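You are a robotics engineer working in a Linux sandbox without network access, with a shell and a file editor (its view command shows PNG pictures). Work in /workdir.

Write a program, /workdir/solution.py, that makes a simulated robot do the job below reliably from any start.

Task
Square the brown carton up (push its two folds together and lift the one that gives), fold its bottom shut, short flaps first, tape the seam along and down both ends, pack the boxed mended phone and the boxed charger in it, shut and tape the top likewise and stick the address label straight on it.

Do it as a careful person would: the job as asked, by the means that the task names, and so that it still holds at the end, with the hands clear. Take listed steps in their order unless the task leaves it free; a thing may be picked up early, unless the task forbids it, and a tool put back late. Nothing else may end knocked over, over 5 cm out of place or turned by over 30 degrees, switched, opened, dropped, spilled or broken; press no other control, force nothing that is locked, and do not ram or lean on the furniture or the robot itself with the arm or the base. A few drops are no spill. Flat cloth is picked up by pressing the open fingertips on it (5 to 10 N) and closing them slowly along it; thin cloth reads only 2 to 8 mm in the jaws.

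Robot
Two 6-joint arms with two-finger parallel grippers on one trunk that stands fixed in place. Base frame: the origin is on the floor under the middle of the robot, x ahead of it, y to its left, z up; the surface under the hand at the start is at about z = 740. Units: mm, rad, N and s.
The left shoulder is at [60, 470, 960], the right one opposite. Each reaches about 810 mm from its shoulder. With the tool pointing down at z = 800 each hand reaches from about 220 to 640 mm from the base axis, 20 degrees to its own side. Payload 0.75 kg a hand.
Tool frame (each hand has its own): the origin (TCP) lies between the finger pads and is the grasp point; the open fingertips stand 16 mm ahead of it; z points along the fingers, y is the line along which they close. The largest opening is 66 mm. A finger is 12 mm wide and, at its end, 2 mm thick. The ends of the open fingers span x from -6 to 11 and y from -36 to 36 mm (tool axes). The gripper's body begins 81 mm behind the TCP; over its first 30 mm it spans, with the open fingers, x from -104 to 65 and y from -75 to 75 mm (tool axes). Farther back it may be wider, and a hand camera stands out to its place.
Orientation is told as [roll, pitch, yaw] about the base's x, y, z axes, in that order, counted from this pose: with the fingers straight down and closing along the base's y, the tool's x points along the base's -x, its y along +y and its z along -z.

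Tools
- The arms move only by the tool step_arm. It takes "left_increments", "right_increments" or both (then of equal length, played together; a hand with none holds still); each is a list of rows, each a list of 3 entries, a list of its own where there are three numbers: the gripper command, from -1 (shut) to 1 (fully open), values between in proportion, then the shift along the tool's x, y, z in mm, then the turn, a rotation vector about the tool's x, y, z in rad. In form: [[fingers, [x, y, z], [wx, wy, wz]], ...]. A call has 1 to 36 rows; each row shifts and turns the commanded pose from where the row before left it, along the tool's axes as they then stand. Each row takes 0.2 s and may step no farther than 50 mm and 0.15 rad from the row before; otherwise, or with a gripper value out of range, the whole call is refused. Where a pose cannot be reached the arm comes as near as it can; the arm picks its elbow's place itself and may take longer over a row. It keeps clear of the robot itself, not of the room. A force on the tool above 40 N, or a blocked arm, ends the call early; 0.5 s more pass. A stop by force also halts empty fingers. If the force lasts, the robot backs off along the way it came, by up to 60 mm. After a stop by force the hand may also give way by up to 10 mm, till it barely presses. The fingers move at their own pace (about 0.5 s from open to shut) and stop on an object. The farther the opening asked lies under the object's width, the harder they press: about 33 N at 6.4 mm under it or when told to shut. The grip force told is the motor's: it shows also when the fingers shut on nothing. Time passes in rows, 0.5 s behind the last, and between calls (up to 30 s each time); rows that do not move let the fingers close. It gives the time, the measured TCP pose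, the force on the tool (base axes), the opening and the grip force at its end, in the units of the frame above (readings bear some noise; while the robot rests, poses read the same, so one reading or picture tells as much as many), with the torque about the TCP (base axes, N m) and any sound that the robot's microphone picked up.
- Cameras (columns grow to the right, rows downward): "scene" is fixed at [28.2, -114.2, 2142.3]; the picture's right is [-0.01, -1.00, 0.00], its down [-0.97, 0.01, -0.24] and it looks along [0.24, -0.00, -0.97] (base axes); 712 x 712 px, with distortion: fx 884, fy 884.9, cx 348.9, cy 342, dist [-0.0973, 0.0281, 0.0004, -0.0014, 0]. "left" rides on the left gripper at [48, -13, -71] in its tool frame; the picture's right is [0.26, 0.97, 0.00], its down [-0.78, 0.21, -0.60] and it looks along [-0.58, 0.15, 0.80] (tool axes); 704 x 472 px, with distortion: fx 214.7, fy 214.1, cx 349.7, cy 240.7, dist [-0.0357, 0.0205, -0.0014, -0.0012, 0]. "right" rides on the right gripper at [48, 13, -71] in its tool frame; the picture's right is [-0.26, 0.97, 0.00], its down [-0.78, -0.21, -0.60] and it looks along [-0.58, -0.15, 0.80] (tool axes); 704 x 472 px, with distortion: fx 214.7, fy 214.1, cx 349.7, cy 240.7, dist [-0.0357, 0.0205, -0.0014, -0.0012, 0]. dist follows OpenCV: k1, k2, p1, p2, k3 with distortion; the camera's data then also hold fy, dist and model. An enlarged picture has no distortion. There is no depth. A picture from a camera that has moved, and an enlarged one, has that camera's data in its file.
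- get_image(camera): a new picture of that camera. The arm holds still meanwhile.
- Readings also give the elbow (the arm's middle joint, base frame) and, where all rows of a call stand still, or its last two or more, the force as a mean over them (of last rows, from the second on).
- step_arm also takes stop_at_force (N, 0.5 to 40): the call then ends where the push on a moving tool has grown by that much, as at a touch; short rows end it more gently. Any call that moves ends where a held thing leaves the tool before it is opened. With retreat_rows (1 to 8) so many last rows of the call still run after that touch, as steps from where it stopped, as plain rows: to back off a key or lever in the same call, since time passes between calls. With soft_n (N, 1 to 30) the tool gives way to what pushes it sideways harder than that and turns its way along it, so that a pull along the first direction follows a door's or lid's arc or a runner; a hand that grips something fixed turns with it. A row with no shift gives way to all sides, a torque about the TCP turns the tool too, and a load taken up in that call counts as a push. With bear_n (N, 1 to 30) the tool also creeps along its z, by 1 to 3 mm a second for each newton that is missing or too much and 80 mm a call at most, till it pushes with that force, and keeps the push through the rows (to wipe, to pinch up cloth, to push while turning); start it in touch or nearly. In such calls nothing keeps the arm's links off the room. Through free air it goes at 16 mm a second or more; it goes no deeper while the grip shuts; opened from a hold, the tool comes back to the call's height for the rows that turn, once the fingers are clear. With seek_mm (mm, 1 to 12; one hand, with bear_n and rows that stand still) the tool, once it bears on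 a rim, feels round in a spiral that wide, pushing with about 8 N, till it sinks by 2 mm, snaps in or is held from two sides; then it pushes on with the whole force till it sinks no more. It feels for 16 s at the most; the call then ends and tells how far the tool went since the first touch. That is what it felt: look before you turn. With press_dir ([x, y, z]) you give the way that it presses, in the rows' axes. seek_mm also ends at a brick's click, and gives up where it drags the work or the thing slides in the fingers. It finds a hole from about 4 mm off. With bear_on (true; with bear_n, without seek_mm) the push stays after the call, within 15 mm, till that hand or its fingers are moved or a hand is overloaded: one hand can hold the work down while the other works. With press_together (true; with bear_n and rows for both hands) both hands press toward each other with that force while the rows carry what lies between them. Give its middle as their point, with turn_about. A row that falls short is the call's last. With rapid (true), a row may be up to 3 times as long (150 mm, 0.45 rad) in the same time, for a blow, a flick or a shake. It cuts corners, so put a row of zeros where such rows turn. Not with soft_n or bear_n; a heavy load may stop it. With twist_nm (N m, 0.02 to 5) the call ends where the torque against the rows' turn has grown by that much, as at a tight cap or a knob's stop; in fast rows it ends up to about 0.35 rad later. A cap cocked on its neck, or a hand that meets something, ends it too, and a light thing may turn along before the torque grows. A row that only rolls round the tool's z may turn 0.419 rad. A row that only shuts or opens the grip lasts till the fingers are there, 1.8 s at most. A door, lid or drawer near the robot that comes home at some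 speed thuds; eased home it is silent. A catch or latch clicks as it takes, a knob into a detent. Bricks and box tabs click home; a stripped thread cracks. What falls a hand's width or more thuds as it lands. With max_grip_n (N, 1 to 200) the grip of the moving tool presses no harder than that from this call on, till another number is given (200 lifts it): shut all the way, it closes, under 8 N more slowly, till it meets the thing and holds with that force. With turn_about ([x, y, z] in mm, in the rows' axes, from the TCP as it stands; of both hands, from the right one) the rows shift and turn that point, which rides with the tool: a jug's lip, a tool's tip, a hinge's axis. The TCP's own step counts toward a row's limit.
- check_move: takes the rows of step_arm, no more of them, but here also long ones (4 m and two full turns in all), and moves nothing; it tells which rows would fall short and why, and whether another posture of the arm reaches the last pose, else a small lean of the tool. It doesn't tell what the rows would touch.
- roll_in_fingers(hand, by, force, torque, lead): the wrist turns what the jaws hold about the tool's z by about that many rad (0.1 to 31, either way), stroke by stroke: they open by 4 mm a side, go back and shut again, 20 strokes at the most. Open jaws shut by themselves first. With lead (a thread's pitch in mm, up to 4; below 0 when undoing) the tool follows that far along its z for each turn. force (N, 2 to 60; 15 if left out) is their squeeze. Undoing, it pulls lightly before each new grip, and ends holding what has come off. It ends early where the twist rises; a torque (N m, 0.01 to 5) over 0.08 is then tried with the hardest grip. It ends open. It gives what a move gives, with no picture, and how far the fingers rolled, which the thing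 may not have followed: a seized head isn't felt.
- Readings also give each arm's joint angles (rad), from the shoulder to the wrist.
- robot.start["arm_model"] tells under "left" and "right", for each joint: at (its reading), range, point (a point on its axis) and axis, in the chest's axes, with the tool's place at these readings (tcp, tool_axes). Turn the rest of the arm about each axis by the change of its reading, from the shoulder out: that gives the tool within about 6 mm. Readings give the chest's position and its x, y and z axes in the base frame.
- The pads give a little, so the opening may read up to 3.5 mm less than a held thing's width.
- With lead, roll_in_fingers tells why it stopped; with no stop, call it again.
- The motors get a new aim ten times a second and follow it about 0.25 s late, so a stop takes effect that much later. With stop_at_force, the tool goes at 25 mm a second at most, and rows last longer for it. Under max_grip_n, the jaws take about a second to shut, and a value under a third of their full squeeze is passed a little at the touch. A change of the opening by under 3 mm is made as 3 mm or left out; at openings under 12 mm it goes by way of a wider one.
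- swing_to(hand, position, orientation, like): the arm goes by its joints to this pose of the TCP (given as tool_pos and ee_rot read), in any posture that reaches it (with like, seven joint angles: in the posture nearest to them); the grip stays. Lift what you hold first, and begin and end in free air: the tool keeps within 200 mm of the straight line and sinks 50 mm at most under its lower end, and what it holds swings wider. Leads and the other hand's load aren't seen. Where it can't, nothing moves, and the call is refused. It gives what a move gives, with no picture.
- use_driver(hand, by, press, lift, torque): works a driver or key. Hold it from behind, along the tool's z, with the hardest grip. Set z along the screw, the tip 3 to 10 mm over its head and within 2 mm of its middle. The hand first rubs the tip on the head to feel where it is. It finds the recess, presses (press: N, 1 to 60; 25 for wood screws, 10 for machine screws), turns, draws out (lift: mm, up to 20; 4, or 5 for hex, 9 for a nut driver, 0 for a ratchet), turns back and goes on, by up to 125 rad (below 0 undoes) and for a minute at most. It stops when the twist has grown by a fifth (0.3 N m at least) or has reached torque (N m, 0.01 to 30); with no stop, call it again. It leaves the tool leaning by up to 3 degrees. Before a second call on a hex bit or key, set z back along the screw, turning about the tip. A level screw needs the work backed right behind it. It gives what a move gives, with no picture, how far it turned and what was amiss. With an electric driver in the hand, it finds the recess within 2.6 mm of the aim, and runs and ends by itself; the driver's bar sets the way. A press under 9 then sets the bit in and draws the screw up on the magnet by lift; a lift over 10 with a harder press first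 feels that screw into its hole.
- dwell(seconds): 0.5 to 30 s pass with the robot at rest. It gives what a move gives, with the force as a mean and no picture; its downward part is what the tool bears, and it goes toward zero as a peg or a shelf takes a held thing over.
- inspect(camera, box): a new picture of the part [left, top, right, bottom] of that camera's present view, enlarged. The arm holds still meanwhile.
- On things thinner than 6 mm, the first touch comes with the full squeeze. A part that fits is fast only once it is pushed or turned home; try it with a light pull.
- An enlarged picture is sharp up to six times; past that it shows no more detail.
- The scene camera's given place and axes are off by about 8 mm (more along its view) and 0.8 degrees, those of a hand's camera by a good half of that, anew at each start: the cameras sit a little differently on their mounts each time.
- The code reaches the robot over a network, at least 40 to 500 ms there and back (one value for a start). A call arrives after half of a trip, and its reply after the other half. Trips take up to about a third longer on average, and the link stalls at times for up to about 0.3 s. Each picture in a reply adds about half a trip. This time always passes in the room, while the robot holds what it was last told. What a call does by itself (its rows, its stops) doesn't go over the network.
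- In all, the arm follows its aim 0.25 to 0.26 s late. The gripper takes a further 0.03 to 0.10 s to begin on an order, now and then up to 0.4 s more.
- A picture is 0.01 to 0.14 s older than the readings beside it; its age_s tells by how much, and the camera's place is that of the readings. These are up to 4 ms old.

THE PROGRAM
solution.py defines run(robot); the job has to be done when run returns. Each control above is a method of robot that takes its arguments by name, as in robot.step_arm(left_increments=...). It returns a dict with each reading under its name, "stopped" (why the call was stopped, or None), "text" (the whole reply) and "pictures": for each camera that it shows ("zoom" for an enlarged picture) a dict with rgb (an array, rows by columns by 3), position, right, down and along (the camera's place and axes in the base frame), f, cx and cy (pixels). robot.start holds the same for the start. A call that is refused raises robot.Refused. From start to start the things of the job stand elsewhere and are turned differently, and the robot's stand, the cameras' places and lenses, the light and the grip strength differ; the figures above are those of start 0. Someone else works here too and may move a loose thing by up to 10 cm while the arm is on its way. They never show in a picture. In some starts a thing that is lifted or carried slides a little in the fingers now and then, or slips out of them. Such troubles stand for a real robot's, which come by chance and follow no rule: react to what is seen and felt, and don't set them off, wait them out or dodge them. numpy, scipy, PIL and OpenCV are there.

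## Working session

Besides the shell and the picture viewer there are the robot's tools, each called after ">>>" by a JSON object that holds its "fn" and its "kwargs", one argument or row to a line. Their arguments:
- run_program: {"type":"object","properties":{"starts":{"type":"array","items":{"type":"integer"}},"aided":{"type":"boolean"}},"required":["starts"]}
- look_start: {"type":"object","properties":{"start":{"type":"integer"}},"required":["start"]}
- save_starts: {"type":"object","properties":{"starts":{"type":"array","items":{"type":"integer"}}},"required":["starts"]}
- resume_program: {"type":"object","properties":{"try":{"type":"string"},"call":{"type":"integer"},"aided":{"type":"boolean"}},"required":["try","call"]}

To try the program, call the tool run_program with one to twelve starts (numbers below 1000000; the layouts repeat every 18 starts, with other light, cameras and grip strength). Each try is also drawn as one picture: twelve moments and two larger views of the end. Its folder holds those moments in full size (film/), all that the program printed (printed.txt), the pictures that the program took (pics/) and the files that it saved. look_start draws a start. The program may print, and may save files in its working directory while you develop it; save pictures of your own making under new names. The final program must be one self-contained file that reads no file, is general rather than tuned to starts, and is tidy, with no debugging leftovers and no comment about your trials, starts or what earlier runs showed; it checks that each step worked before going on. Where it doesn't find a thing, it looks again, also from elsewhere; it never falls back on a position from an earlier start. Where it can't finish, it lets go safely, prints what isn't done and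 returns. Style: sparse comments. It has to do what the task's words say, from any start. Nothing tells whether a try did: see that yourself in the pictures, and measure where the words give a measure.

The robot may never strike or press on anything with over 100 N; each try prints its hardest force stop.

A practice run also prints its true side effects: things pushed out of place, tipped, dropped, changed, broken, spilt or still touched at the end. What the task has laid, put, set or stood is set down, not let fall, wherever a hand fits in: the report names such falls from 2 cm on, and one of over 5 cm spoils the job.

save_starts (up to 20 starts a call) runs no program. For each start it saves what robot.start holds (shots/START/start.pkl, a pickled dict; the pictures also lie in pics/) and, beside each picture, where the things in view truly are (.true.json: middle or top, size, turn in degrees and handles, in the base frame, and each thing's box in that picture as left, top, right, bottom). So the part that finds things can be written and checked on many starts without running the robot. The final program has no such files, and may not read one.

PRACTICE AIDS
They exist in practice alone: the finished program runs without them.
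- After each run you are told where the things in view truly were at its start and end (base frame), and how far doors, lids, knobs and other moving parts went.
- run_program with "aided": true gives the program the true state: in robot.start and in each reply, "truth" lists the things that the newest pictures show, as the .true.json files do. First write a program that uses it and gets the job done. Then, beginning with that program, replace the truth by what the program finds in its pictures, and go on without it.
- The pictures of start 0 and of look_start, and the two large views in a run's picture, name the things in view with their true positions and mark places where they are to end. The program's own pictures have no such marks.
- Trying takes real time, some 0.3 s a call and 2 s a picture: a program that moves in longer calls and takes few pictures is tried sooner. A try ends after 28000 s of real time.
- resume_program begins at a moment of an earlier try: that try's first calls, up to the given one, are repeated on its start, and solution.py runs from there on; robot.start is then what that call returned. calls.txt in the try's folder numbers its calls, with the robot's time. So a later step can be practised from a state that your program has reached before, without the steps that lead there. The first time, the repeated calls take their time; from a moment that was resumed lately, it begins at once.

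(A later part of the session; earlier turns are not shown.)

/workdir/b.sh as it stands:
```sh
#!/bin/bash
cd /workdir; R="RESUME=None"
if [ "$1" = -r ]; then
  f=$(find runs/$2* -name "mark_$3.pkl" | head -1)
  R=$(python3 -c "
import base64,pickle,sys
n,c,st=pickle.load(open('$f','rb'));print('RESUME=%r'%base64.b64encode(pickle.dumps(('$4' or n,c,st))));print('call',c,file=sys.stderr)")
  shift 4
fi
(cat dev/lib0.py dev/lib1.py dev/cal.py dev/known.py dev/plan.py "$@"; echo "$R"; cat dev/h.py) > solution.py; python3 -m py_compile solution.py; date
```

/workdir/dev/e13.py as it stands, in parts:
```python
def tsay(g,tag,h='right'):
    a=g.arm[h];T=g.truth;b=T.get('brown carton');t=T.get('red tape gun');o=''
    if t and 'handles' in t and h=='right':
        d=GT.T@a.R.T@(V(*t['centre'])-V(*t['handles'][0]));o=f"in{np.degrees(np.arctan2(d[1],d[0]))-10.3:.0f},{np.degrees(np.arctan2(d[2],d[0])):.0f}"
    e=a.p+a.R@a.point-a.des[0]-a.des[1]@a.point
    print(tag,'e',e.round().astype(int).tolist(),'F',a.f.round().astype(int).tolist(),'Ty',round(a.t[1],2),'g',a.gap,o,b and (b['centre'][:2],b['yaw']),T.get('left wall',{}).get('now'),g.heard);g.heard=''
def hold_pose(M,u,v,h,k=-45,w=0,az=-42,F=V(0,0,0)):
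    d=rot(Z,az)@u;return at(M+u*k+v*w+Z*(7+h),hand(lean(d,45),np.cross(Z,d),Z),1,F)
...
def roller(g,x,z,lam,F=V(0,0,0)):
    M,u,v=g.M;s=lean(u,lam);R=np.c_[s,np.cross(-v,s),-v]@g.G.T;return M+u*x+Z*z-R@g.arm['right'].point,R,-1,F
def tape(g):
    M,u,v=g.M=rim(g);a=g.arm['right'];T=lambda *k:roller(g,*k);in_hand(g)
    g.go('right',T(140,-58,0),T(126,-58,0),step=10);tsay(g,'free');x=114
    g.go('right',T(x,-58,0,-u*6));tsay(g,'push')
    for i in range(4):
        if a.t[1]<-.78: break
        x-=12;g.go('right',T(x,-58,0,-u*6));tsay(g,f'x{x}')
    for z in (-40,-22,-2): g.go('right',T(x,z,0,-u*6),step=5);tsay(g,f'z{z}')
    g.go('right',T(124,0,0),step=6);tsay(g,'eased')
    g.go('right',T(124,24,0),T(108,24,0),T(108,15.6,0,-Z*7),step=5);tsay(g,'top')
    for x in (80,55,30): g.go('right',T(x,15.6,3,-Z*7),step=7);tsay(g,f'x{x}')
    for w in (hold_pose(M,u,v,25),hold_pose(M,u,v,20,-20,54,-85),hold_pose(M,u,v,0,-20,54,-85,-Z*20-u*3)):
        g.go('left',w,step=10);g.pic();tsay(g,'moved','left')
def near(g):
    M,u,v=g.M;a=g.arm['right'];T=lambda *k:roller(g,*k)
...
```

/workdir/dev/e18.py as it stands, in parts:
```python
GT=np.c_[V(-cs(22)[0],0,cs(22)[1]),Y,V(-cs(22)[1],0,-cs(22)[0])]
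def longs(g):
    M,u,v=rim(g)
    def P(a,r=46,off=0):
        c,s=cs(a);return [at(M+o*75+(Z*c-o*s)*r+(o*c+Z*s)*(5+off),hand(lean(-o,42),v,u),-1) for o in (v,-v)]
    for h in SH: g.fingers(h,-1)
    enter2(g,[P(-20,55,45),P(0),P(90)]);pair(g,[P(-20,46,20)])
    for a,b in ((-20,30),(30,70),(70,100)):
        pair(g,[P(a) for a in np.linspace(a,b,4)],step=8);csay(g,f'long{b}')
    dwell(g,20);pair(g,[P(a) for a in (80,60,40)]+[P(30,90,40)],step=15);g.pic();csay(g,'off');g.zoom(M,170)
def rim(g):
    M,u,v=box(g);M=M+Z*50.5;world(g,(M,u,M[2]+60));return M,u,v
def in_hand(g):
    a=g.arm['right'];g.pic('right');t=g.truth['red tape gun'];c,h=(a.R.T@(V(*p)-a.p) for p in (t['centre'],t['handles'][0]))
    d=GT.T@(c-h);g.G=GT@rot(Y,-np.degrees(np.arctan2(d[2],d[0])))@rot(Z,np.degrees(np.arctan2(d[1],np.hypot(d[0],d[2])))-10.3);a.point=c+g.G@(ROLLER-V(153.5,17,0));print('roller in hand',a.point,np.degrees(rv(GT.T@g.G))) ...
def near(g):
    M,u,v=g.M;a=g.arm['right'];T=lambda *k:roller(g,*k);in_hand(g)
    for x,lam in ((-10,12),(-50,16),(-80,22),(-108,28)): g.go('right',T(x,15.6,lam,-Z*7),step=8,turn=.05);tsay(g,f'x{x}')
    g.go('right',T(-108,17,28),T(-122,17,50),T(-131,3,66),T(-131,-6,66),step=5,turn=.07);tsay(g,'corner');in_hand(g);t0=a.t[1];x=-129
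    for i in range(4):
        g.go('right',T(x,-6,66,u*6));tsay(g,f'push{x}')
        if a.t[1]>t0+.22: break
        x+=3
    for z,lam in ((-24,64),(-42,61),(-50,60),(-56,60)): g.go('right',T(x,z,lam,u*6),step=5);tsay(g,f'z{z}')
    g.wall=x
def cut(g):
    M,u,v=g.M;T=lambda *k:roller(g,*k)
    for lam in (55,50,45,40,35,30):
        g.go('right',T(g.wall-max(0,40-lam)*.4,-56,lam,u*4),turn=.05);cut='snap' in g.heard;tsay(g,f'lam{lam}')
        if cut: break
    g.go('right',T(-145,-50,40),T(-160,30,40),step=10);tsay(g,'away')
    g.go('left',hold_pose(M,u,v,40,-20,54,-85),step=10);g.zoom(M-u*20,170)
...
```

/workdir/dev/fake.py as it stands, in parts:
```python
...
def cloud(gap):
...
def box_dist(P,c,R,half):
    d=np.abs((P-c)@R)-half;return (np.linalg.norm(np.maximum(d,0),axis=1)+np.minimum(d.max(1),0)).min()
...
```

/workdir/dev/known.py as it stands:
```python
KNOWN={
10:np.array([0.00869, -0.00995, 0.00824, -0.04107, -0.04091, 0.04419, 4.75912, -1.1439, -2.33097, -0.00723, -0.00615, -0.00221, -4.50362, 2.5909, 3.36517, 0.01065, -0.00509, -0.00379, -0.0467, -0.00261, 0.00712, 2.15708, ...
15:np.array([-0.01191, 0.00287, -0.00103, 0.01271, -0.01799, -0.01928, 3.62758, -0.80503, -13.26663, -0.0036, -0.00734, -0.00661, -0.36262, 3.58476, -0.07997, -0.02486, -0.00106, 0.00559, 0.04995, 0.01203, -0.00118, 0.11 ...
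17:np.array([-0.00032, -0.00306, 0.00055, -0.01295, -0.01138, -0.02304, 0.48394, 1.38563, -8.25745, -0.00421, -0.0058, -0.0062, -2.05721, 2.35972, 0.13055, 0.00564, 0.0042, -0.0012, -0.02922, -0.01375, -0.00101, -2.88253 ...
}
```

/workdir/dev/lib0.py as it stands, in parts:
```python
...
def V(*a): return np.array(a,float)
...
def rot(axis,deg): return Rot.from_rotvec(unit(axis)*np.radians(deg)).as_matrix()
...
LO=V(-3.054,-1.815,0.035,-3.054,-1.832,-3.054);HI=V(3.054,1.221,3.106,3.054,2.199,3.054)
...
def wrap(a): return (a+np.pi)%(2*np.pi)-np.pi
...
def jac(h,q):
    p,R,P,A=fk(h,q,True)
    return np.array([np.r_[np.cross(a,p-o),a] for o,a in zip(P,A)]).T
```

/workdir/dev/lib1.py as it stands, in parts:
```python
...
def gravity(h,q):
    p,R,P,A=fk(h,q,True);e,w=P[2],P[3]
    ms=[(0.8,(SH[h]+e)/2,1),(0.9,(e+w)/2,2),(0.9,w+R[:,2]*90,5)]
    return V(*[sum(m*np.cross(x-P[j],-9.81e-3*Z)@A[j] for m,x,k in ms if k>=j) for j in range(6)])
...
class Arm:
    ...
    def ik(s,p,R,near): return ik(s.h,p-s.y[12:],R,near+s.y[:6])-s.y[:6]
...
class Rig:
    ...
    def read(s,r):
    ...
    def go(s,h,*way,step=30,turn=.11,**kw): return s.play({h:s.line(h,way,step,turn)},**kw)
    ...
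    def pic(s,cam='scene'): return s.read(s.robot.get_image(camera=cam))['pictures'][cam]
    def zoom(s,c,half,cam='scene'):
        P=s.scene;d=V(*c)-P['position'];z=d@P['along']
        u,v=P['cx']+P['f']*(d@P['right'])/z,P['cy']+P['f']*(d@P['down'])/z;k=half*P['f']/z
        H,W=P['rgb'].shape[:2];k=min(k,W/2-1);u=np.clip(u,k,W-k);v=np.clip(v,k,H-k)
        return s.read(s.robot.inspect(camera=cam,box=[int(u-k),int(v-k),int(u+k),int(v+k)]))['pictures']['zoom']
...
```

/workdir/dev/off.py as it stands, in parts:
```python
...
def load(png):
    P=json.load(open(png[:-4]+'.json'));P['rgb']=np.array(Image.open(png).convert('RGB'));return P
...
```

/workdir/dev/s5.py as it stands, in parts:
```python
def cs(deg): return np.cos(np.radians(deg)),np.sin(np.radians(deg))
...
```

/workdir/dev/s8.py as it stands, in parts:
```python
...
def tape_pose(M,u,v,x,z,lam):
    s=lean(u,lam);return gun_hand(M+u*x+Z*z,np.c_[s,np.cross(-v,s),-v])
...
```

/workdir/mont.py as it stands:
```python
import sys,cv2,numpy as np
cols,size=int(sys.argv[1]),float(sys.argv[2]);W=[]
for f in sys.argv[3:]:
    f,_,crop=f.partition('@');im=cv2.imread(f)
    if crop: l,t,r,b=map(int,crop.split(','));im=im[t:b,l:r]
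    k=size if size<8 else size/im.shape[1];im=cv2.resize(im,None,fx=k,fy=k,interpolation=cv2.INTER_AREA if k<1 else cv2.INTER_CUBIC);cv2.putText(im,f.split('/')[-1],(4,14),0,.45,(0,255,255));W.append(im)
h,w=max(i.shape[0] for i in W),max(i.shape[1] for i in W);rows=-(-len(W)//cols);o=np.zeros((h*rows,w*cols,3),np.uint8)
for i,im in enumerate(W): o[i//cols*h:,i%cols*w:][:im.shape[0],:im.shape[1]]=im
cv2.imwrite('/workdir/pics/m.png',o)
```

```bash
cd /workdir && cat > dev/geo2.py <<'E'
exec(open('dev/fake.py').read().split("if __name__")[0])
def setb(b):
    global GT
    GT=np.c_[V(-cs(b)[0],0,cs(b)[1]),Y,V(-cs(b)[1],0,-cs(b)[0])]
def way(M,az,l1):
    u=rot(Z,az)@X;v=np.cross(Z,u)
    K=np.array([(140,-58,0),(122,-58,0),(122,24,0),(30,15,3),(-108,15,20),(-125,15,45),(-131,-6,l1+5),(-126,-54,l1),(-126,-54,38),(-150,-50,40),(-160,30,40)],float)
    t=np.arange(0,len(K)-1+.01,.5);K=np.array([np.interp(t,np.arange(len(K)),k) for k in K.T]).T
    return [tape_pose(M,u,v,*k) for k in K],u,v
a=Arm('right');l=Arm('left');CL=cloud(22)
def ev(x,y,az,z=842.5,l1=56):
    W,u,v=way(V(x,y,z),az,l1);best=None
    for near in (V(0,0,1,2,1,0),V(0,0,1,0,-1,2.5),V(0,0,1,0,-1,-2.5)):
        q=a.ik(*W[0],near);q[3:]=wrap(q[3:]);Q=[]
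        for w in W: q=a.ik(*w,q);Q.append(q)
        Q=np.array(Q);m=min((Q-LO).min(),(HI-Q).min(),(Q[:,2]-.36).min(),(abs(Q[:,4])-.15).min())
        if not best or m>best[0]: best=(m,Q)
    m,Q=best;tq=max(gravity('right',q)[1]+jac('right',q)[2,1]*-4.3/1000 for q in Q)
    d=min(box_dist(CL@w[1].T+w[0],V(-200,0,783),np.eye(3),V(377,700,50)) for w in W[10:])
    return m,tq,d
if __name__=='__main__':
  for b in (0,10,20):
    setb(b);print('tilt',b)
    for az in (-30,-15,0,15):
      for x in (345,375,405,435):
        print(az,x,' | '.join('%5.2f %.1f %3.0f'%ev(x,y,az) for y in (-220,-160,-100,-40)))
  setb(0);print(ev(375,-160,0,916.5,68),ev(384,-90,0,916.5,68))
E
python3 dev/geo2.py
```

```text
tilt 0
-30 345 -0.90 8.1   2 | -0.88 8.4   2 | -0.89 8.9   2 | -0.92 10.0   2
-30 375 -0.75 8.7   2 | -0.76 9.0   2 | -0.79 9.5   2 | -0.83 10.1   2
-30 405 -0.60 9.4   4 | -0.63 9.7   4 | -0.68 10.1   4 | -0.74 10.7   4
-30 435 -0.46 10.0  13 | -0.51 10.3  13 | -0.57 10.7  13 | -0.65 11.3  13
-15 345 -0.60 9.2   2 | -0.53 9.5   2 | -0.51 10.1   2 | -0.50 10.7   2
-15 375 -0.37 9.8   2 | -0.37 10.2   2 | -0.38 10.7   2 | -0.39 11.3   2
-15 405 -0.14 10.5  13 | -0.21 10.8  13 | -0.25 11.3  13 | -0.28 11.9  13
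-15 435  0.08 11.1  13 | -0.05 11.4  13 | -0.12 11.9  13 | -0.17 12.4  13
0 345 -0.06 10.2   2 |  0.00 10.6   2 | -0.03 11.2   2 | -0.04 11.9   2
0 375 -0.02 10.8  12 |  0.16 11.2  12 |  0.15 11.8  12 |  0.10 12.4  12
0 405  0.05 11.5  13 |  0.20 11.9  13 |  0.30 12.4  13 |  0.21 13.0  13
0 435  0.14 12.1  13 |  0.25 12.5  13 |  0.18 13.0  13 |  0.05 13.6  13
15 345  0.01 11.1  13 |  0.05 11.6  13 |  0.19 12.2  13 |  0.16 13.0  13
15 375  0.11 11.7  13 |  0.14 12.2  13 |  0.16 12.8  13 | -0.07 13.5  13
15 405  0.18 12.3  13 |  0.11 12.8  13 | -0.16 13.4  13 | -0.16 13.5  13
15 435 -0.05 13.0  13 | -0.16 13.2  13 | -0.16 13.3  13 | -0.16 13.5  13
tilt 10
-30 345 -1.23 7.9  12 | -1.21 8.2  12 | -1.22 8.8  12 | -1.27 10.2  12
-30 375 -1.11 8.6  12 | -1.10 8.9  12 | -1.13 9.4  12 | -1.19 10.2  12
-30 405 -0.96 9.2  12 | -0.99 9.5  12 | -1.04 10.0  12 | -1.12 10.6  12
-30 435 -0.80 9.9  17 | -0.86 10.2  17 | -0.94 10.6  17 | -1.04 11.2  17
-15 345 -1.03 9.0  12 | -0.90 9.4  12 | -0.85 10.0  12 | -0.86 10.6  12
-15 375 -0.75 9.7  12 | -0.71 10.1  12 | -0.70 10.6  12 | -0.72 11.2  12
-15 405 -0.53 10.4  14 | -0.55 10.7  14 | -0.57 11.2  14 | -0.60 11.8  14
-15 435 -0.31 11.1  20 | -0.38 11.4  20 | -0.44 11.8  20 | -0.49 12.4  20
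0 345 -0.62 10.1  12 | -0.43 10.5  12 | -0.38 11.1  12 | -0.36 11.8  12
0 375 -0.06 10.8  12 | -0.16 11.2  12 | -0.19 11.7  12 | -0.21 12.4  12
0 405 -0.01 11.4  20 |  0.11 11.8  20 | -0.01 12.3  20 | -0.07 13.0  20
0 435  0.06 12.1  20 |  0.21 12.4  20 |  0.16 12.9  20 |  0.07 13.6  20
15 345 -0.08 11.0  15 | -0.04 11.5  15 |  0.13 12.2  15 |  0.21 12.9  15
15 375  0.01 11.6  20 |  0.04 12.1  20 |  0.18 12.8  20 | -0.16 13.5  20
15 405  0.11 12.3  20 |  0.13 12.8  20 | -0.16 13.3  20 | -0.16 13.5  20
15 435 -0.02 13.0  20 | -0.16 13.2  20 | -0.16 13.3  20 | -0.16 13.5  20
tilt 20
-30 345  0.16 7.8  24 | -1.53 8.1  24 | -1.55 9.1  24 | -1.61 10.4  24
-30 375  0.13 8.5  24 | -1.46 8.8  24 | -1.49 9.3  24 | -1.56 10.4  24
-30 405 -1.37 9.2  24 | -1.38 9.5  24 | -1.43 9.9  24 | -1.52 10.6  24
-30 435 -1.25 9.9  26 | -1.29 10.2  26 | -1.37 10.6  26 | -1.48 11.2  26
-15 345  0.10 9.0  24 | -1.33 9.4  24 | -1.29 9.9  24 | -1.30 10.6  24
-15 375 -1.33 9.7  24 | -1.20 10.0  24 | -1.17 10.5  24 | -1.20 11.2  24
-15 405 -1.10 10.3  24 | -1.02 10.7  24 | -1.03 11.2  24 | -1.09 11.8  24
-15 435 -0.72 11.0  28 | -0.79 11.3  28 | -0.86 11.8  28 | -0.96 12.4  28
0 345 -0.01 10.0  24 | -1.04 10.5  24 | -0.80 11.1  24 | -0.74 11.8  24
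0 375 -0.80 10.7  24 | -0.62 11.1  24 | -0.57 11.7  24 | -0.57 12.4  24
0 405 -0.26 11.4  28 | -0.35 11.8  28 | -0.39 12.3  28 | -0.42 13.0  28
0 435  0.03 12.1  28 | -0.07 12.4  28 | -0.20 13.0  28 | -0.27 13.6  28
15 345 -0.14 10.9  24 | -0.07 11.5  24 | -0.02 12.2  24 | -0.07 13.0  24
15 375 -0.06 11.6  28 | -0.02 12.1  28 |  0.14 12.8  28 | -0.16 13.5  28
15 405  0.03 12.3  28 |  0.05 12.8  28 | -0.16 13.3  28 | -0.16 13.4  28
15 435 -0.16 13.0  28 | -0.16 13.1  28 | -0.16 13.3  28 | -0.16 13.4  28
(np.float64(0.10025716617396974), np.float64(11.044158352897309), np.float64(51.90477409453706)) (np.float64(0.08427792753018393), np.float64(11.899359176331473), np.float64(51.90477409453706))
```

```bash
cd /workdir && python3 - <<'E'
s=open('dev/e18.py').read()
s=s[s.index('def longs'):]
s=s.replace("T(-122,17,50),T(-131,3,66),T(-131,-6,66)","T(-122,17,48),T(-131,3,58),T(-131,-6,58)").replace("T(x,-6,66,u*6)","T(x,-6,58,u*6)").replace("((-24,64),(-42,61),(-50,60),(-56,60))","((-24,56),(-42,54),(-50,53),(-55,53))").replace("(55,50,45,40,35,30)","(48,44,41,38,34,30)").replace("-56,lam,u*4","-55,lam,u*4")
s=s.replace("STEPS=",'''def tape(g):
    M,u,v=g.M=rim(g);a=g.arm['right'];T=lambda *k:roller(g,*k);in_hand(g);L=12
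    g.go('right',T(140,-56,L),T(126,-56,L),step=10);tsay(g,'free');x=116
    g.go('right',T(x,-56,L,-u*6));tsay(g,'push')
    for i in range(4):
        if a.t[1]<-.78: break
        x-=10;g.go('right',T(x,-56,L,-u*6));tsay(g,f'x{x}')
    for z in (-40,-22,-2): g.go('right',T(x,z,L,-u*6),step=5);tsay(g,f'z{z}')
    g.go('right',T(124,0,L),step=6);tsay(g,'eased')
    g.go('right',T(124,24,L),T(108,24,L),T(108,15.6,L,-Z*7),step=5);tsay(g,'top')
    for x in (80,55,30): g.go('right',T(x,15.6,L,-Z*7),step=7);tsay(g,f'x{x}')
    for w in (hold_pose(M,u,v,25),hold_pose(M,u,v,20,-20,54,-85),hold_pose(M,u,v,0,-20,54,-85,-Z*20-u*3)):
        g.go('left',w,step=10);g.pic();tsay(g,'moved','left')
STEPS=''')
open('dev/e18.py','w').write(s)
s=open('dev/geo2.py').read()
s=s.replace("(140,-58,0),(122,-58,0),(122,24,0),(30,15,3)","(140,-58,12),(122,-58,12),(122,24,12),(30,15,12)").replace("l1=56","l1=53").replace("(0,10,20)","(0,)").replace("(-30,-15,0,15)","(-10,0,10)").replace("(-160,30,40)","(-150,30,40)").replace("(-150,-50,40)","(-140,-50,40)")
open('dev/geo2.py','w').write(s)
E
F="dev/s1.py dev/s3.py dev/s4.py dev/s5.py dev/s7.py dev/s8.py dev/e13.py dev/e16.py dev/e17.py"; ./b.sh -r 055 more longs $F dev/e18.py; python3 dev/geo2.py;python3 dev/fake.py "csay=tsay=gsay=lambda *a:0" "in_hand=lambda g:(setattr(g,'G',GT),setattr(g.arm['right'],'point',GT@(ROLLER-HOLD)))" longs take_gun press tape near cut back | cut -c1-150
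```

```text
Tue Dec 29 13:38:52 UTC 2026
tilt 0
-10 345 -0.40 8.7   4 | -0.36 9.2   4 | -0.34 9.8   4 | -0.34 10.5   4
-10 375 -0.10 9.4   4 | -0.17 9.8   4 | -0.20 10.4   4 | -0.22 11.0   4
-10 405  0.13 10.0  21 |  0.02 10.4  21 | -0.05 10.9  21 | -0.10 11.6  21
-10 435  0.19 10.7  21 |  0.19 11.0  21 |  0.08 11.5  21 |  0.01 12.2  21
0 345 -0.06 9.4   4 |  0.06 9.8   4 |  0.01 10.4   4 | -0.01 11.2   4
0 375 -0.01 10.0  17 |  0.17 10.4  17 |  0.19 11.0  17 |  0.13 11.7  17
0 405  0.07 10.6  21 |  0.21 11.1  21 |  0.35 11.6  21 |  0.26 12.3  21
0 435  0.16 11.3  21 |  0.28 11.7  21 |  0.34 12.2  21 |  0.26 12.8  21
10 345 -0.05 9.9  11 |  0.05 10.5  11 |  0.23 11.1  11 |  0.39 11.8  11
10 375  0.05 10.6  21 |  0.13 11.1  21 |  0.28 11.7  21 |  0.31 12.4  21
10 405  0.15 11.2  21 |  0.21 11.7  21 |  0.30 12.2  21 |  0.19 12.9  21
10 435  0.25 11.8  21 |  0.25 12.3  21 |  0.17 12.8  21 |  0.00 13.5  21
(np.float64(0.10025716617396974), np.float64(10.192631335669699), np.float64(51.90477409453706)) (np.float64(0.08427792753018393), np.float64(11.093915867103878), np.float64(51.90477409453706))
== longs cpu0 50s 
== take_gun cpu0 19s [r table 12@4] [r gun -28@5]
== press cpu0 21s 
== tape cpu0 36s [l phone 21@26]
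== near cpu0 33s [l phone 21@0] [r joints 9@15] [r platform 24@23]
== cut cpu0 15s [l phone 21@10] [r joints 13@7]
{'name': 'red tape gun', 'centre': [395.0, -520.0, 769.0], 'size': [307.0, 125.0, 58.0], 'yaw': 10.0, 'tilt': 0, 'foot_top_z': [740.0, 798.0], 'handle
== back cpu1 44s [r joints 12@6] [r table 13@18] [r gun -27@17]call 367
```

>>> {"fn": "resume_program", "kwargs": {
  "try": "055_start17",
  "call": 367,
  "aided": true
}}

```text
start 17: the program ran to its end; ended at 950 s after 108 calls; force stops 0; side effects: ship gun is still touched; picture: runs/056_start17/film.png
truly, at the start (base frame, mm): brown carton middle [435.0, -138.0, 742.0], turned -92.0 degrees; boxed mended phone middle [252.0, 91.0, 765.0], turned -98.0 degrees; brown carton inside top [390.0, -136.0, 818.0], turned -92.0 degrees; boxed charger middle [347.0, 77.0, 755.0], turned 167.0 degrees; address label middle [523.0, 110.0, 815.0], turned -62.0 degrees; brown carton back wall middle [430.0, -288.0, 751.0], turned to 178.0 degrees (shut 90.0, open 0.0); brown carton back bottom flap middle [341.0, -285.0, 751.0], turned to 0.0 degrees (shut 90.0, open 0.0); brown carton back top flap middle [518.0, -291.0, 751.0], turned to 0.0 degrees (shut 90.0, open 0.0); brown carton front bottom flap middle [346.0, -135.0, 742.0], turned to 0.0 degrees (shut 90.0, open 0.0); brown carton left wall middle [436.0, -103.0, 748.0], turned to 2.0 degrees (shut 90.0, open 0.0); brown carton left bottom flap middle [351.0, -100.0, 748.0], turned to 0.0 degrees (shut 90.0, open 0.0); brown carton front top flap middle [523.0, -141.0, 742.0], turned to 0.0 degrees (shut 90.0, open 0.0); brown carton left top flap middle [521.0, -106.0, 748.0], turned to 0.0 degrees (shut 90.0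, open 0.0); label feeder middle [546.0, 122.0, 777.0], turned -62.0 degrees; red tape gun middle [394.0, -521.0, 769.0], turned 10.0 degrees; leaflet middle [716.0, -282.0, 873.0], turned -97.0 degrees
truly, at the end (base frame, mm): brown carton middle [396.0, -230.0, 792.0], turned -177.0 degrees; address label middle [524.0, 110.0, 815.0], turned -62.0 degrees; red tape gun middle [164.0, -162.0, 1019.0], turned 0.0 degrees; brown carton right top flap middle [315.0, -155.0, 836.0], turned to 94.1 degrees (shut 90.0, open 0.0); brown carton right wall middle [277.0, -159.0, 792.0], turned to 87.4 degrees (shut 90.0, open 0.0); brown carton back top flap middle [384.0, -115.0, 843.0], turned to 90.4 degrees (shut 90.0, open 0.0); brown carton front top flap middle [394.0, -191.0, 843.0], turned to 90.3 degrees (shut 90.0, open 0.0); brown carton back wall middle [382.0, -77.0, 792.0], turned to 92.6 degrees (shut 90.0, open 0.0); brown carton left top flap middle [463.0, -151.0, 837.0], turned to 93.0 degrees (shut 90.0, open 0.0); brown carton back bottom flap middle [384.0, -115.0, 742.0], turned to 90.0 degrees (shut 90.0, open 0.0); red dust blower middle [450.0, 555.0, 800.0], turned -90.0 degrees
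truly, parts that move: brown carton back wall turns from 90 (shut) to 0 (open) degrees: 178 at the start, 92.6 to 178 on the way, 92.6 at the end; brown carton back bottom flap turns from 90 (shut) to 0 (open) degrees: 0 at the start, 0 to 90.3 on the way, 90 at the end; brown carton back top flap turns from 90 (shut) to 0 (open) degrees: 0 at the start, -38.8 to 90.4 on the way, 90.4 at the end; brown carton front bottom flap turns from 90 (shut) to 0 (open) degrees: 0 at the start, 0 to 90.2 on the way, 90 at the end; brown carton left wall turns from 90 (shut) to 0 (open) degrees: 2 at the start, 2 to 87.4 on the way, 87.4 at the end; brown carton left bottom flap turns from 90 (shut) to 0 (open) degrees: 0 at the start, 0 to 90.5 on the way, 89.7 at the end; brown carton front top flap turns from 90 (shut) to 0 (open) degrees: 0 at the start, -44.5 to 90.4 on the way, 90.3 at the end; brown carton left top flap turns from 90 (shut) to 0 (open) degrees: 0 at the start, 0 to 153.5 on the way, 93 at the end
 1] F [8, 1, 2] Ty -0.08 g 21.7 in1,-2 ([383.0, -236.0], -179.0) 87.4 rip 
x55 e [2, 0, 1] F [6, 2, 2] Ty -0.11 g 21.7 in1,-1 ([383.0, -236.0], -179.0) 87.4 rip 
x30 e [4, 1, 1] F [7, 1, 3] Ty -0.12 g 21.7 in1,-1 ([383.0, -236.0], -179.0) 87.4 rip 
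moved e [-1, 0, -2] F [0, 2, -3] Ty 0.03 g 65.8  ([383.0, -236.0], -179.0) 87.4 
moved e [1, -1, -1] F [-6, 6, 0] Ty -0.16 g 65.8  ([383.0, -236.0], -179.0) 87.4 
moved e [-2, 3, 1] F [-3, 9, 22] Ty -0.39 g 65.5  ([383.0, -236.0], -179.0) 87.4 
roller in hand [-184.9  -30.9    1.3] [0.  0.8 0.5]
x-10 e [3, -2, -1] F [6, 2, 1] Ty -0.07 g 21.7 in1,-1 ([383.0, -236.0], -179.0) 87.4 rip 
x-50 e [1, 0, -1] F [6, 2, 1] Ty -0.16 g 21.7 in0,-1 ([383.0, -236.0], -179.0) 87.4 rip rip 
x-80 e [1, -2, -1] F [4, 2, 1] Ty -0.29 g 21.7 in1,-1 ([383.0, -236.0], -179.0) 87.4 rip rip 
x-108 e [3, -2, -1] F [6, 2, 0] Ty -0.37 g 21.7 in1,-2 ([383.0, -236.0], -179.0) 87.4 rip 
corner e [-5, -1, -4] F [0, 2, 2] Ty 0.3 g 21.7 in1,-2 ([383.0, -236.0], -179.0) 87.4 
roller in hand [-187.3  -30.8    2.5] [0.  1.6 0.8]
push-129 e [4, -1, 2] F [1, -2, -13] Ty 0.26 g 21.7 in1,-2 ([383.0, -236.0], -179.0) 87.4 
push-126 e [2, 2, 0] F [-4, -3, 0] Ty 0.34 g 21.7 in0,-2 ([383.0, -236.0], -179.0) 87.4 rip 
push-123 e [-1, 3, 1] F [-8, -3, 4] Ty 0.31 g 21.7 in1,-1 ([383.0, -236.0], -179.0) 87.4 
push-120 e [-3, 5, 2] F [-9, -3, 6] Ty 0.39 g 21.7 in-0,-0 ([383.0, -236.0], -179.0) 87.4 
z-24 e [-7, 15, 18] F [-17, -4, 14] Ty -0.11 g 21.7 in1,2 ([384.0, -236.0], -179.0) 87.4 
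z-42 e [-6, 22, 30] F [-22, -4, 18] Ty -0.54 g 22.0 in2,4 ([390.0, -234.0], -179.0) 87.4 
z-50 e [-7, 23, 29] F [-22, -2, 20] Ty -0.65 g 22.8 in5,5 ([397.0, -232.0], -178.0) 87.4 
z-55 e [-5, 24, 33] F [-25, -6, 26] Ty -0.97 g 22.7 in6,5 ([399.0, -231.0], -177.0) 87.4 
lam48 e [-5, 25, 36] F [-24, -7, 16] Ty -0.76 g 22.6 in5,5 ([399.0, -231.0], -177.0) 87.4 
lam44 e [-3, 27, 39] F [-24, -7, 19] Ty -0.82 g 22.4 in5,6 ([399.0, -231.0], -177.0) 87.4 
lam41 e [-2, 28, 42] F [-24, -7, 20] Ty -0.75 g 22.2 in3,6 ([399.0, -231.0], -177.0) 87.4 
lam38 e [1, 29, 44] F [-22, -4, 23] Ty -0.73 g 22.0 in3,6 ([399.0, -231.0], -177.0) 87.4 
lam34 e [4, 31, 47] F [-23, -4, 27] Ty -0.61 g 21.8 in2,7 ([399.0, -231.0], -177.0) 87.4 
lam30 e [7, 32, 48] F [-21, -3, 29] Ty -0.46 g 21.8 in2,6 ([399.0, -231.0], -177.0) 87.4 
away e [-1, 1, 3] F [2, 1, -10] Ty 0.23 g 22.1 in-3,-1 ([399.0, -231.0], -177.0) 87.4 
roller in hand [-183.7  -42.    -1. ] [-0.   0.6 -2.8]
FAILED no free way for the right arm
```

```bash
cd /workdir && head -20 runs/056_start17/printed.txt | sed 's/T\[[^]]*\]//g; s/90 pitch -180//' | cut -c1-170; ls runs/056_start17/film runs/056_start17/pics | tr '\n' ' '; python3 mont.py 2 760 runs/056_start17/film/10* runs/056_start17/film/11* $(ls runs/056_start17/pics/*scene.png | tail -1) $(ls runs/056_start17/pics/*zoom.png | tail -1)
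```

```text
long30  l e[6, 4, 2] F[-6, 14, 2]  r e[3, -5, 1] F[-4, -8, 3]  [385.0, -236.0, 792.0] -179.0  btf=23.1 ftf=22.7 ltf=93.0 lw=87.4 rtf=94.1 
long70  l e[6, 3, 4] F[-6, 15, 4]  r e[4, -4, 2] F[-4, -8, 7]  [385.0, -236.0, 792.0] -179.0  btf=61.5 ftf=62.4 ltf=93.0 lw=87.4 rtf=94.1 
long100  l e[6, 0, 10] F[1, 2, 7]  r e[4, -2, 5] F[0, -5, 15]  [385.0, -236.0, 792.0] -179.0  btf=85.2 ftf=90.4 ltf=93.0 lw=87.4 rtf=94.1 
off  l e[0, 0, -2] F[4, -7, 0]  r e[1, 0, -1] F[-1, 0, -3]  [384.0, -236.0, 792.0] -179.0  btf=52.5 ftf=53.3 ltf=93.0 lw=87.4 rtf=94.1 
at 820.5 e[-1 -1 -1] er[0.1 0.1 0.1] F[1 0 2]  g65.5 c[155 17 1] h[61 0 1] ([384, -236, 792], -179.0)bbf=90.0 lw=87.4
shut 821.9 e[-2 -1 -2] er[ 0.1 0.2 -0 ] F[ 0 -1 5]  g21.8 c[155 16 3] h[62 -2 2] ([384, -236, 792], -179.0)bbf=90.0 lw=87.4
30 824.4 e[-2 -1 -2] er[-0.5 0.7 -0.3] F[-6 2 -4]  g21.8 c[155 17 3] h[61 -0 5] ([384, -236, 792], -179.0)bbf=90.0 lw=87.4
75 826.7 e[-3 -1 -3] er[-0.4 1.6 -0.1] F[ 1 -0 -3]  g21.8 c[155 20 2] h[61 2 3] ([384, -236, 792], -179.0)bbf=90.0 lw=87.4
up 831.8 e[ 1 -0 -5] er[-0.3 1.2 0.1] F[-1 -1 -8]  g21.8 c[152 19 -0] h[58 2 2] ([384, -236, 792], -179.0)bbf=90.0 fbf=90.0 lw=87.4
pressed e [-1, 1, 1] F [0, -2, 16] Ty 0.04 g 65.4  ([384.0, -236.0], -179.0) 87.4 
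 t=843.1 |l [334,-159,850] e[-1,1,1] F[0,-2,16] g65.4 | box[384,-236,792] y-179 t90 | bbf=90 btf=90.4 fbf=90 ftf=90.4 lbf=89.7 ltf=93 lw=87.4 rtf=94.1 rw=87.4
ready e [-5, -1, -8] F [2, 0, -2] Ty 0.14 g 21.8 in1,-1 ([384.0, -236.0], -179.0) 87.4 
roller in hand [-183.   -30.7    1.1] [0.  0.8 0.5]
free e [1, 0, 0] F [10, 2, -8] Ty -0.11 g 21.8 in0,-1 ([384.0, -236.0], -179.0) 87.4 
push e [6, 0, -1] F [11, 2, -7] Ty -0.7 g 22.0 in2,-2 ([384.0, -236.0], -179.0) 87.4 rip 
x106 e [8, -1, -1] F [14, 2, -8] Ty -0.73 g 22.8 in5,-2 ([384.0, -236.0], -179.0) 87.4 
x96 e [9, -2, -1] F [15, 2, -9] Ty -0.81 g 23.6 in9,-2 ([384.0, -236.0], -179.0) 87.4 
z-40 e [6, -2, -4] F [5, 0, -9] Ty -0.66 g 23.6 in9,-2 ([384.0, -236.0], -179.0) 87.4 
z-22 e [3, 0, -3] F [4, 0, -10] Ty -0.7 g 23.6 in8,-2 ([384.0, -236.0], -179.0) 87.4 snap, rip 
z-2 e [3, 0, -1] F [5, 0, -7] Ty -0.64 g 23.6 in9,-1 ([384.0, -236.0], -179.0) 87.4 rip 
runs/056_start17/film: 00_528s.png 01_586s.png 02_653s.png 03_729s.png 04_762s.png 05_808s.png 06_813s.png 07_833s.png 08_853s.png 09_886s.png 10_936s.png 11_950s.png  runs/056_start17/pics: 425_scene.json 425_scene.png 426_scene.json 426_scene.png 427_scene.json 427_scene.png 442_scene.json 442_scene.png 443_zoom.json 443_zoom.png 444_scene.json 444_scene.png 453_scene.json 453_scene.png 454_right.json 454_right.png 455_scene.json 455_scene.png 467_scene.json 467_scene.png 468_scene.json 468_scene.png 469_right.json 469_right.png 488_scene.json 488_scene.png 490_scene.json 490_scene.png 492_scene.json 492_scene.png 493_right.json 493_right.png 510_right.json 510_right.png 531_zoom.json 531_zoom.png 532_scene.json 532_scene.png 533_right.json 533_right.png 
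```

View /workdir/pics/m.png

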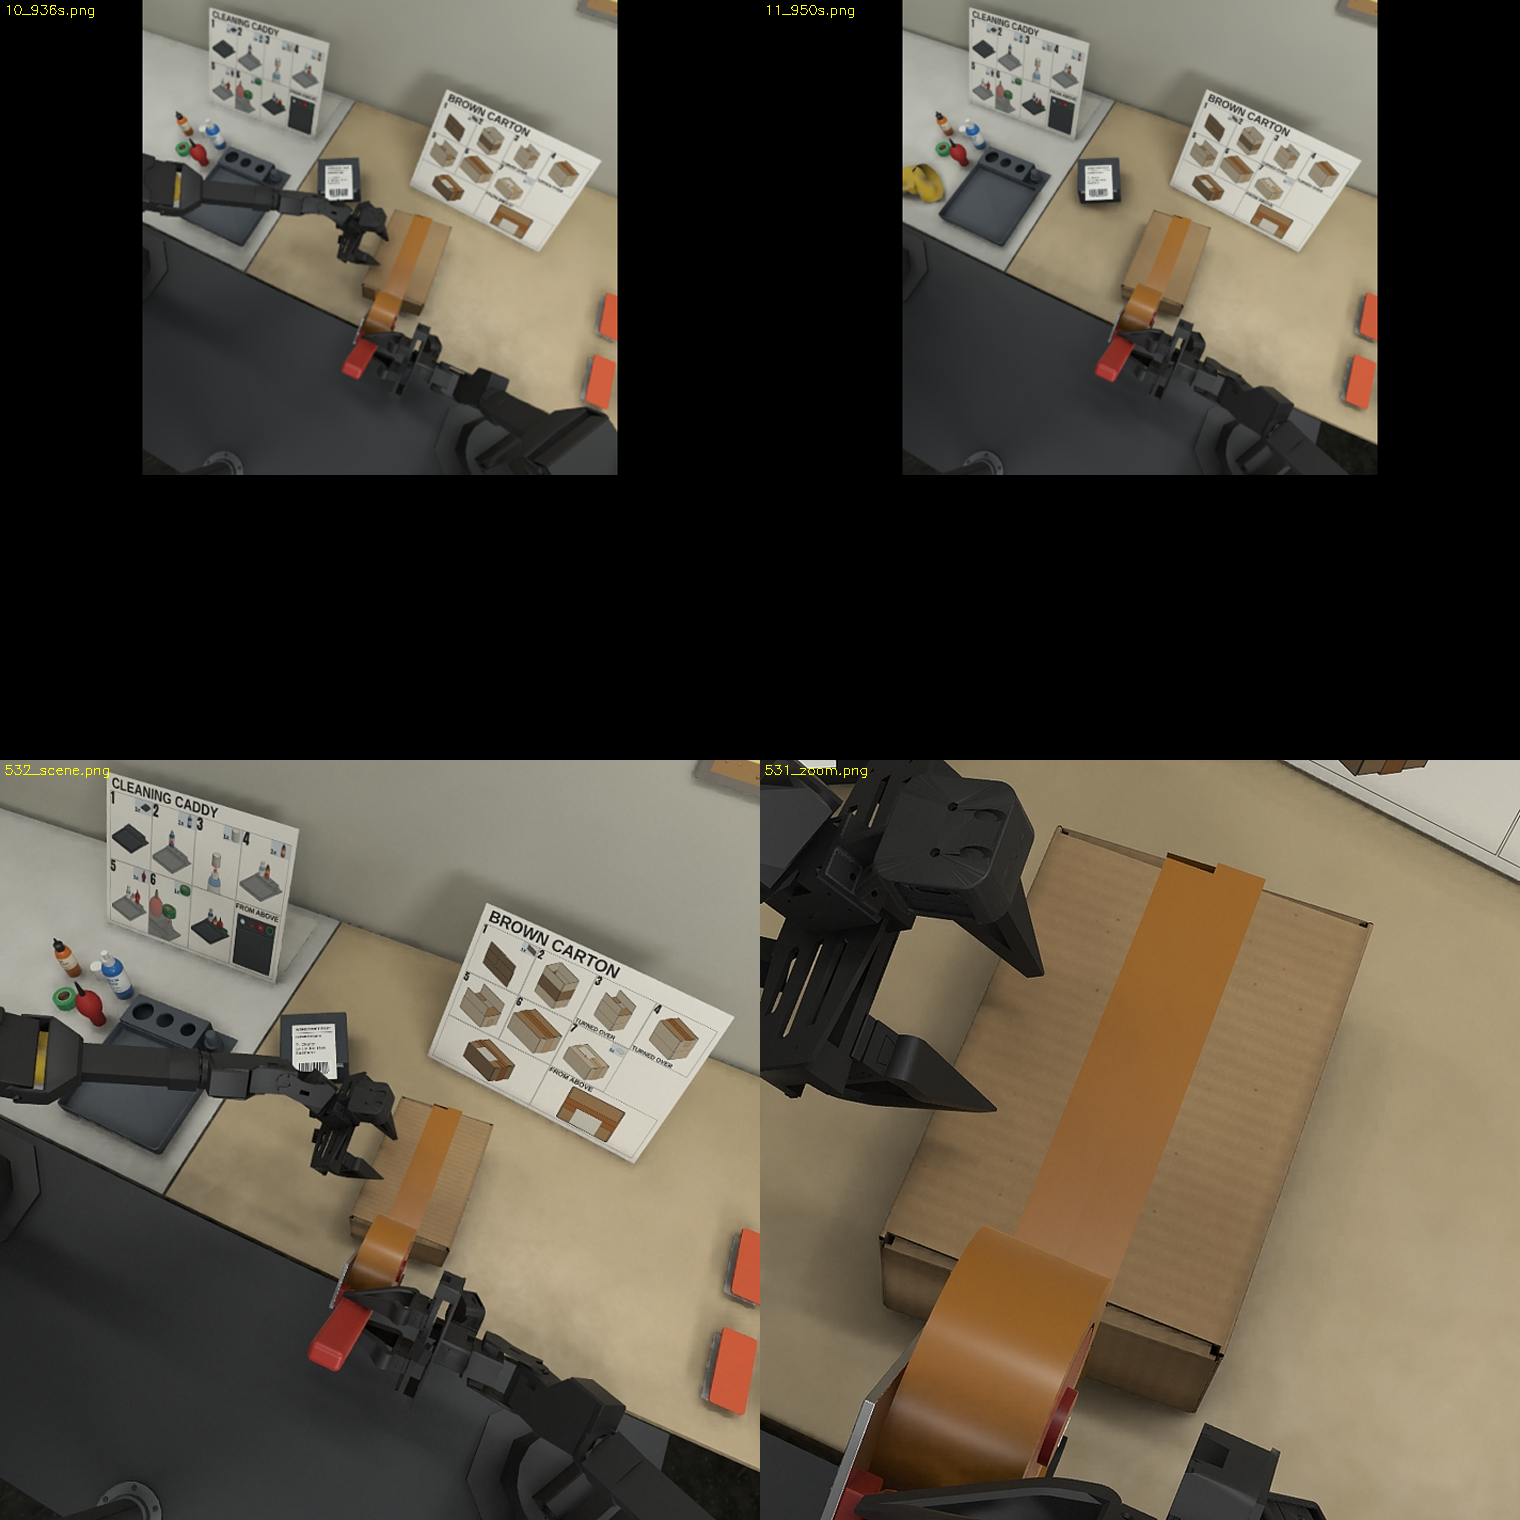

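```bash
cd /workdir && python3 - <<'E'
import json,glob,numpy as np,cv2
best=[]
for f in glob.glob('runs/*/pics/*zoom.json')+glob.glob('runs/*/pics/*right.json'):
    j=json.load(open(f));
    c=np.array(j['position']);R=np.c_[j['right'],j['down'],j['along']]
    for name,p in (('17',np.array([500,-520,790])),('10',np.array([450,-470,790])),('8',np.array([500,-570,790]))):
        if f'start{name}/' not in f: continue
        d=(p-c)@R
        if d[2]>0 and abs(d[0]/d[2]*j['f'])<j['cx']*.7 and abs(d[1]/d[2]*j['f'])<j['cy']*.7: best.append((round(j['f']/d[2],2),f))
print(sorted(best)[-12:])
E
ls pics | head -50
```

```text
[(np.float64(0.63), 'runs/030_start17/pics/000_right.json'), (np.float64(0.68), 'runs/015_start17/pics/034_right.json'), (np.float64(0.68), 'runs/016_start17/pics/037_right.json'), (np.float64(0.68), 'runs/017_start17/pics/038_right.json'), (np.float64(0.79), 'runs/015_start17/pics/016_right.json'), (np.float64(0.84), 'runs/014_start17/pics/019_right.json'), (np.float64(0.91), 'runs/011_start17/pics/027_right.json'), (np.float64(0.91), 'runs/014_start17/pics/011_right.json'), (np.float64(0.94), 'runs/008_start10/pics/026_right.json'), (np.float64(0.94), 'runs/013_start17/pics/024_right.json'), (np.float64(1.04), 'runs/014_start17/pics/006_right.json'), (np.float64(1.69), 'runs/014_start17/pics/009_right.json')]
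all0.png
all1.png
lay.png
m.png
m1.png
```

```bash
cd /workdir && for r in 005 006 008 011 013 014 015 016 017; do ls runs/${r}_*/pics/*zoom.png 2>/dev/null | head -4; done | tr '\n' ' '; python3 mont.py 2 700 runs/014_start17/pics/009_right.png runs/056_start17/pics/510_right.png runs/056_start17/pics/469_right.png runs/013_start17/pics/024_right.png
```

```text
runs/005_start0/pics/004_zoom.png runs/005_start0/pics/017_zoom.png runs/005_start0/pics/021_zoom.png runs/005_start0/pics/025_zoom.png runs/008_start10/pics/003_zoom.png runs/008_start10/pics/004_zoom.png runs/008_start15/pics/003_zoom.png runs/008_start15/pics/004_zoom.png runs/014_start17/pics/003_zoom.png runs/014_start17/pics/004_zoom.png runs/015_start17/pics/017_zoom.png runs/015_start17/pics/028_zoom.png runs/015_start17/pics/033_zoom.png runs/017_start17/pics/046_zoom.png runs/017_start17/pics/053_zoom.png runs/017_start17/pics/061_zoom.png 
```

View /workdir/pics/m.png

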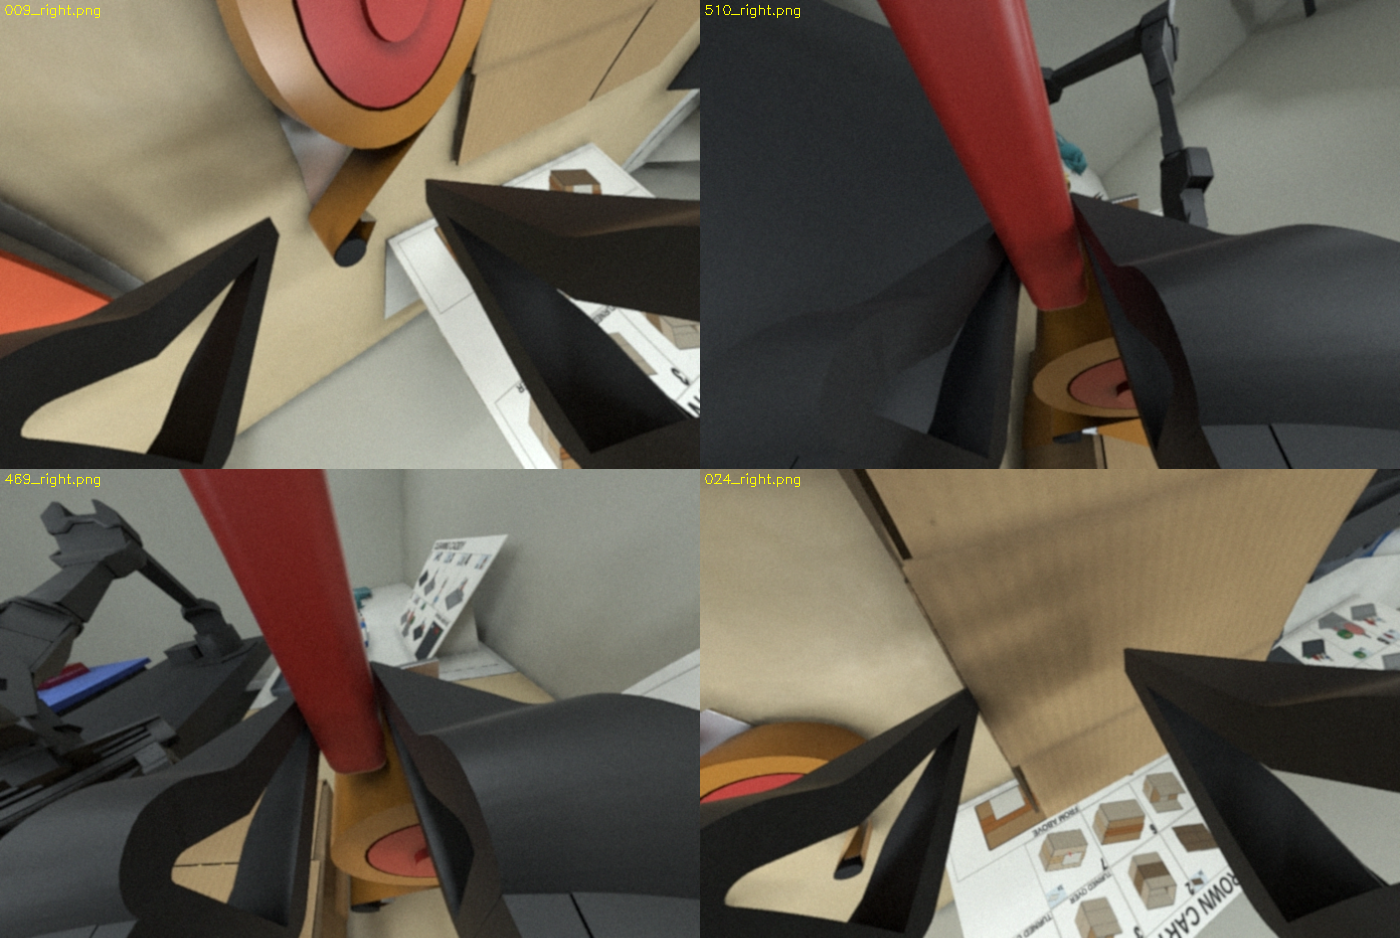

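```bash
cd /workdir && cat > dev/e19.py <<'E'
def peek(g):
    g.pic();t=g.seen['red tape gun'];Q=rot(Z,t['yaw']);o=V(*t['centre'])-Q@V(153.5,17,0)
    for n,(s,half) in enumerate(((270,65),(150,190))):
        P=g.zoom(o+Q@V(s,0,10),half);pickle.dump((P,g.x,o,Q),open(f'gun{n}.pkl','wb'))
STEPS=[peek]
E
./b.sh -r 055 more peek dev/e19.py
```

```text
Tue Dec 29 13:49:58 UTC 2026call 367
```

>>> {"fn": "resume_program", "kwargs": {
  "try": "055_start17",
  "call": 367,
  "aided": true
}}

```text
start 17: the program ran to its end; ended at 764 s after 4 calls; force stops 0; side effects: none; picture: runs/057_start17/film.png
truly, at the start (base frame, mm): brown carton middle [435.0, -138.0, 742.0], turned -92.0 degrees; boxed mended phone middle [252.0, 91.0, 765.0], turned -98.0 degrees; brown carton inside top [390.0, -136.0, 818.0], turned -92.0 degrees; boxed charger middle [347.0, 77.0, 755.0], turned 167.0 degrees; address label middle [523.0, 110.0, 815.0], turned -62.0 degrees; brown carton back wall middle [430.0, -288.0, 751.0], turned to 178.0 degrees (shut 90.0, open 0.0); brown carton back bottom flap middle [341.0, -285.0, 751.0], turned to 0.0 degrees (shut 90.0, open 0.0); brown carton back top flap middle [518.0, -291.0, 751.0], turned to 0.0 degrees (shut 90.0, open 0.0); brown carton front bottom flap middle [346.0, -135.0, 742.0], turned to 0.0 degrees (shut 90.0, open 0.0); brown carton left wall middle [436.0, -103.0, 748.0], turned to 2.0 degrees (shut 90.0, open 0.0); brown carton left bottom flap middle [351.0, -100.0, 748.0], turned to 0.0 degrees (shut 90.0, open 0.0); brown carton front top flap middle [523.0, -141.0, 742.0], turned to 0.0 degrees (shut 90.0, open 0.0); brown carton left top flap middle [521.0, -106.0, 748.0], turned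 to 0.0 degrees (shut 90.0, open 0.0); label feeder middle [546.0, 122.0, 777.0], turned -62.0 degrees; red tape gun middle [394.0, -521.0, 769.0], turned 10.0 degrees; leaflet middle [716.0, -282.0, 873.0], turned -97.0 degrees
truly, at the end (base frame, mm): brown carton middle [383.0, -235.0, 792.0], turned -179.0 degrees; boxed mended phone middle [393.0, -161.0, 770.0], turned -89.0 degrees; brown carton inside top [382.0, -158.0, 748.0], turned -179.0 degrees; boxed charger middle [338.0, -159.0, 762.0], turned 91.0 degrees; address label middle [524.0, 110.0, 815.0], turned -62.0 degrees; brown carton back top flap middle [374.0, -71.0, 880.0], turned to -16.7 degrees (shut 90.0, open 0.0); brown carton back wall middle [375.0, -82.0, 792.0], turned to 92.6 degrees (shut 90.0, open 0.0); brown carton right top flap middle [305.0, -158.0, 836.0], turned to 94.1 degrees (shut 90.0, open 0.0); brown carton left top flap middle [453.0, -159.0, 837.0], turned to 93.0 degrees (shut 90.0, open 0.0); brown carton front top flap middle [384.0, -248.0, 879.0], turned to -19.9 degrees (shut 90.0, open 0.0); brown carton back bottom flap middle [375.0, -120.0, 742.0], turned to 90.1 degrees (shut 90.0, open 0.0); brown carton left wall middle [491.0, -157.0, 792.0], turned to 87.4 degrees (shut 90.0, open 0.0); brown carton right wall middle [267.0, -160.0, 792.0], turned to 87.4 degrees (shut 90.0, open 0.0); brown carton right bottom flap middle [305.0, -158.0, 746.0], turned to 89.8 degrees (shut 90.0, open 0.0); brown carton left bottom flap middle [453.0, -159.0, 746.0], turned to 89.8 degrees (shut 90.0, open 0.0); brown carton front bottom flap middle [383.0, -197.0, 742.0], turned to 90.1 degrees (shut 90.0, open 0.0)
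truly, parts that move: brown carton back wall turns from 90 (shut) to 0 (open) degrees: 178 at the start, 92.6 to 178 on the way, 92.6 at the end; brown carton back bottom flap turns from 90 (shut) to 0 (open) degrees: 0 at the start, 0 to 90.1 on the way, 90.1 at the end; brown carton back top flap turns from 90 (shut) to 0 (open) degrees: 0 at the start, -16.7 to 0 on the way, -16.7 at the end; brown carton front bottom flap turns from 90 (shut) to 0 (open) degrees: 0 at the start, 0 to 90.1 on the way, 90.1 at the end; brown carton left wall turns from 90 (shut) to 0 (open) degrees: 2 at the start, 2 to 87.4 on the way, 87.4 at the end; brown carton left bottom flap turns from 90 (shut) to 0 (open) degrees: 0 at the start, 0 to 89.8 on the way, 89.8 at the end; brown carton front top flap turns from 90 (shut) to 0 (open) degrees: 0 at the start, -19.9 to 0 on the way, -19.9 at the end; brown carton left top flap turns from 90 (shut) to 0 (open) degrees: 0 at the start, 0 to 93 on the way, 93 at the end
```

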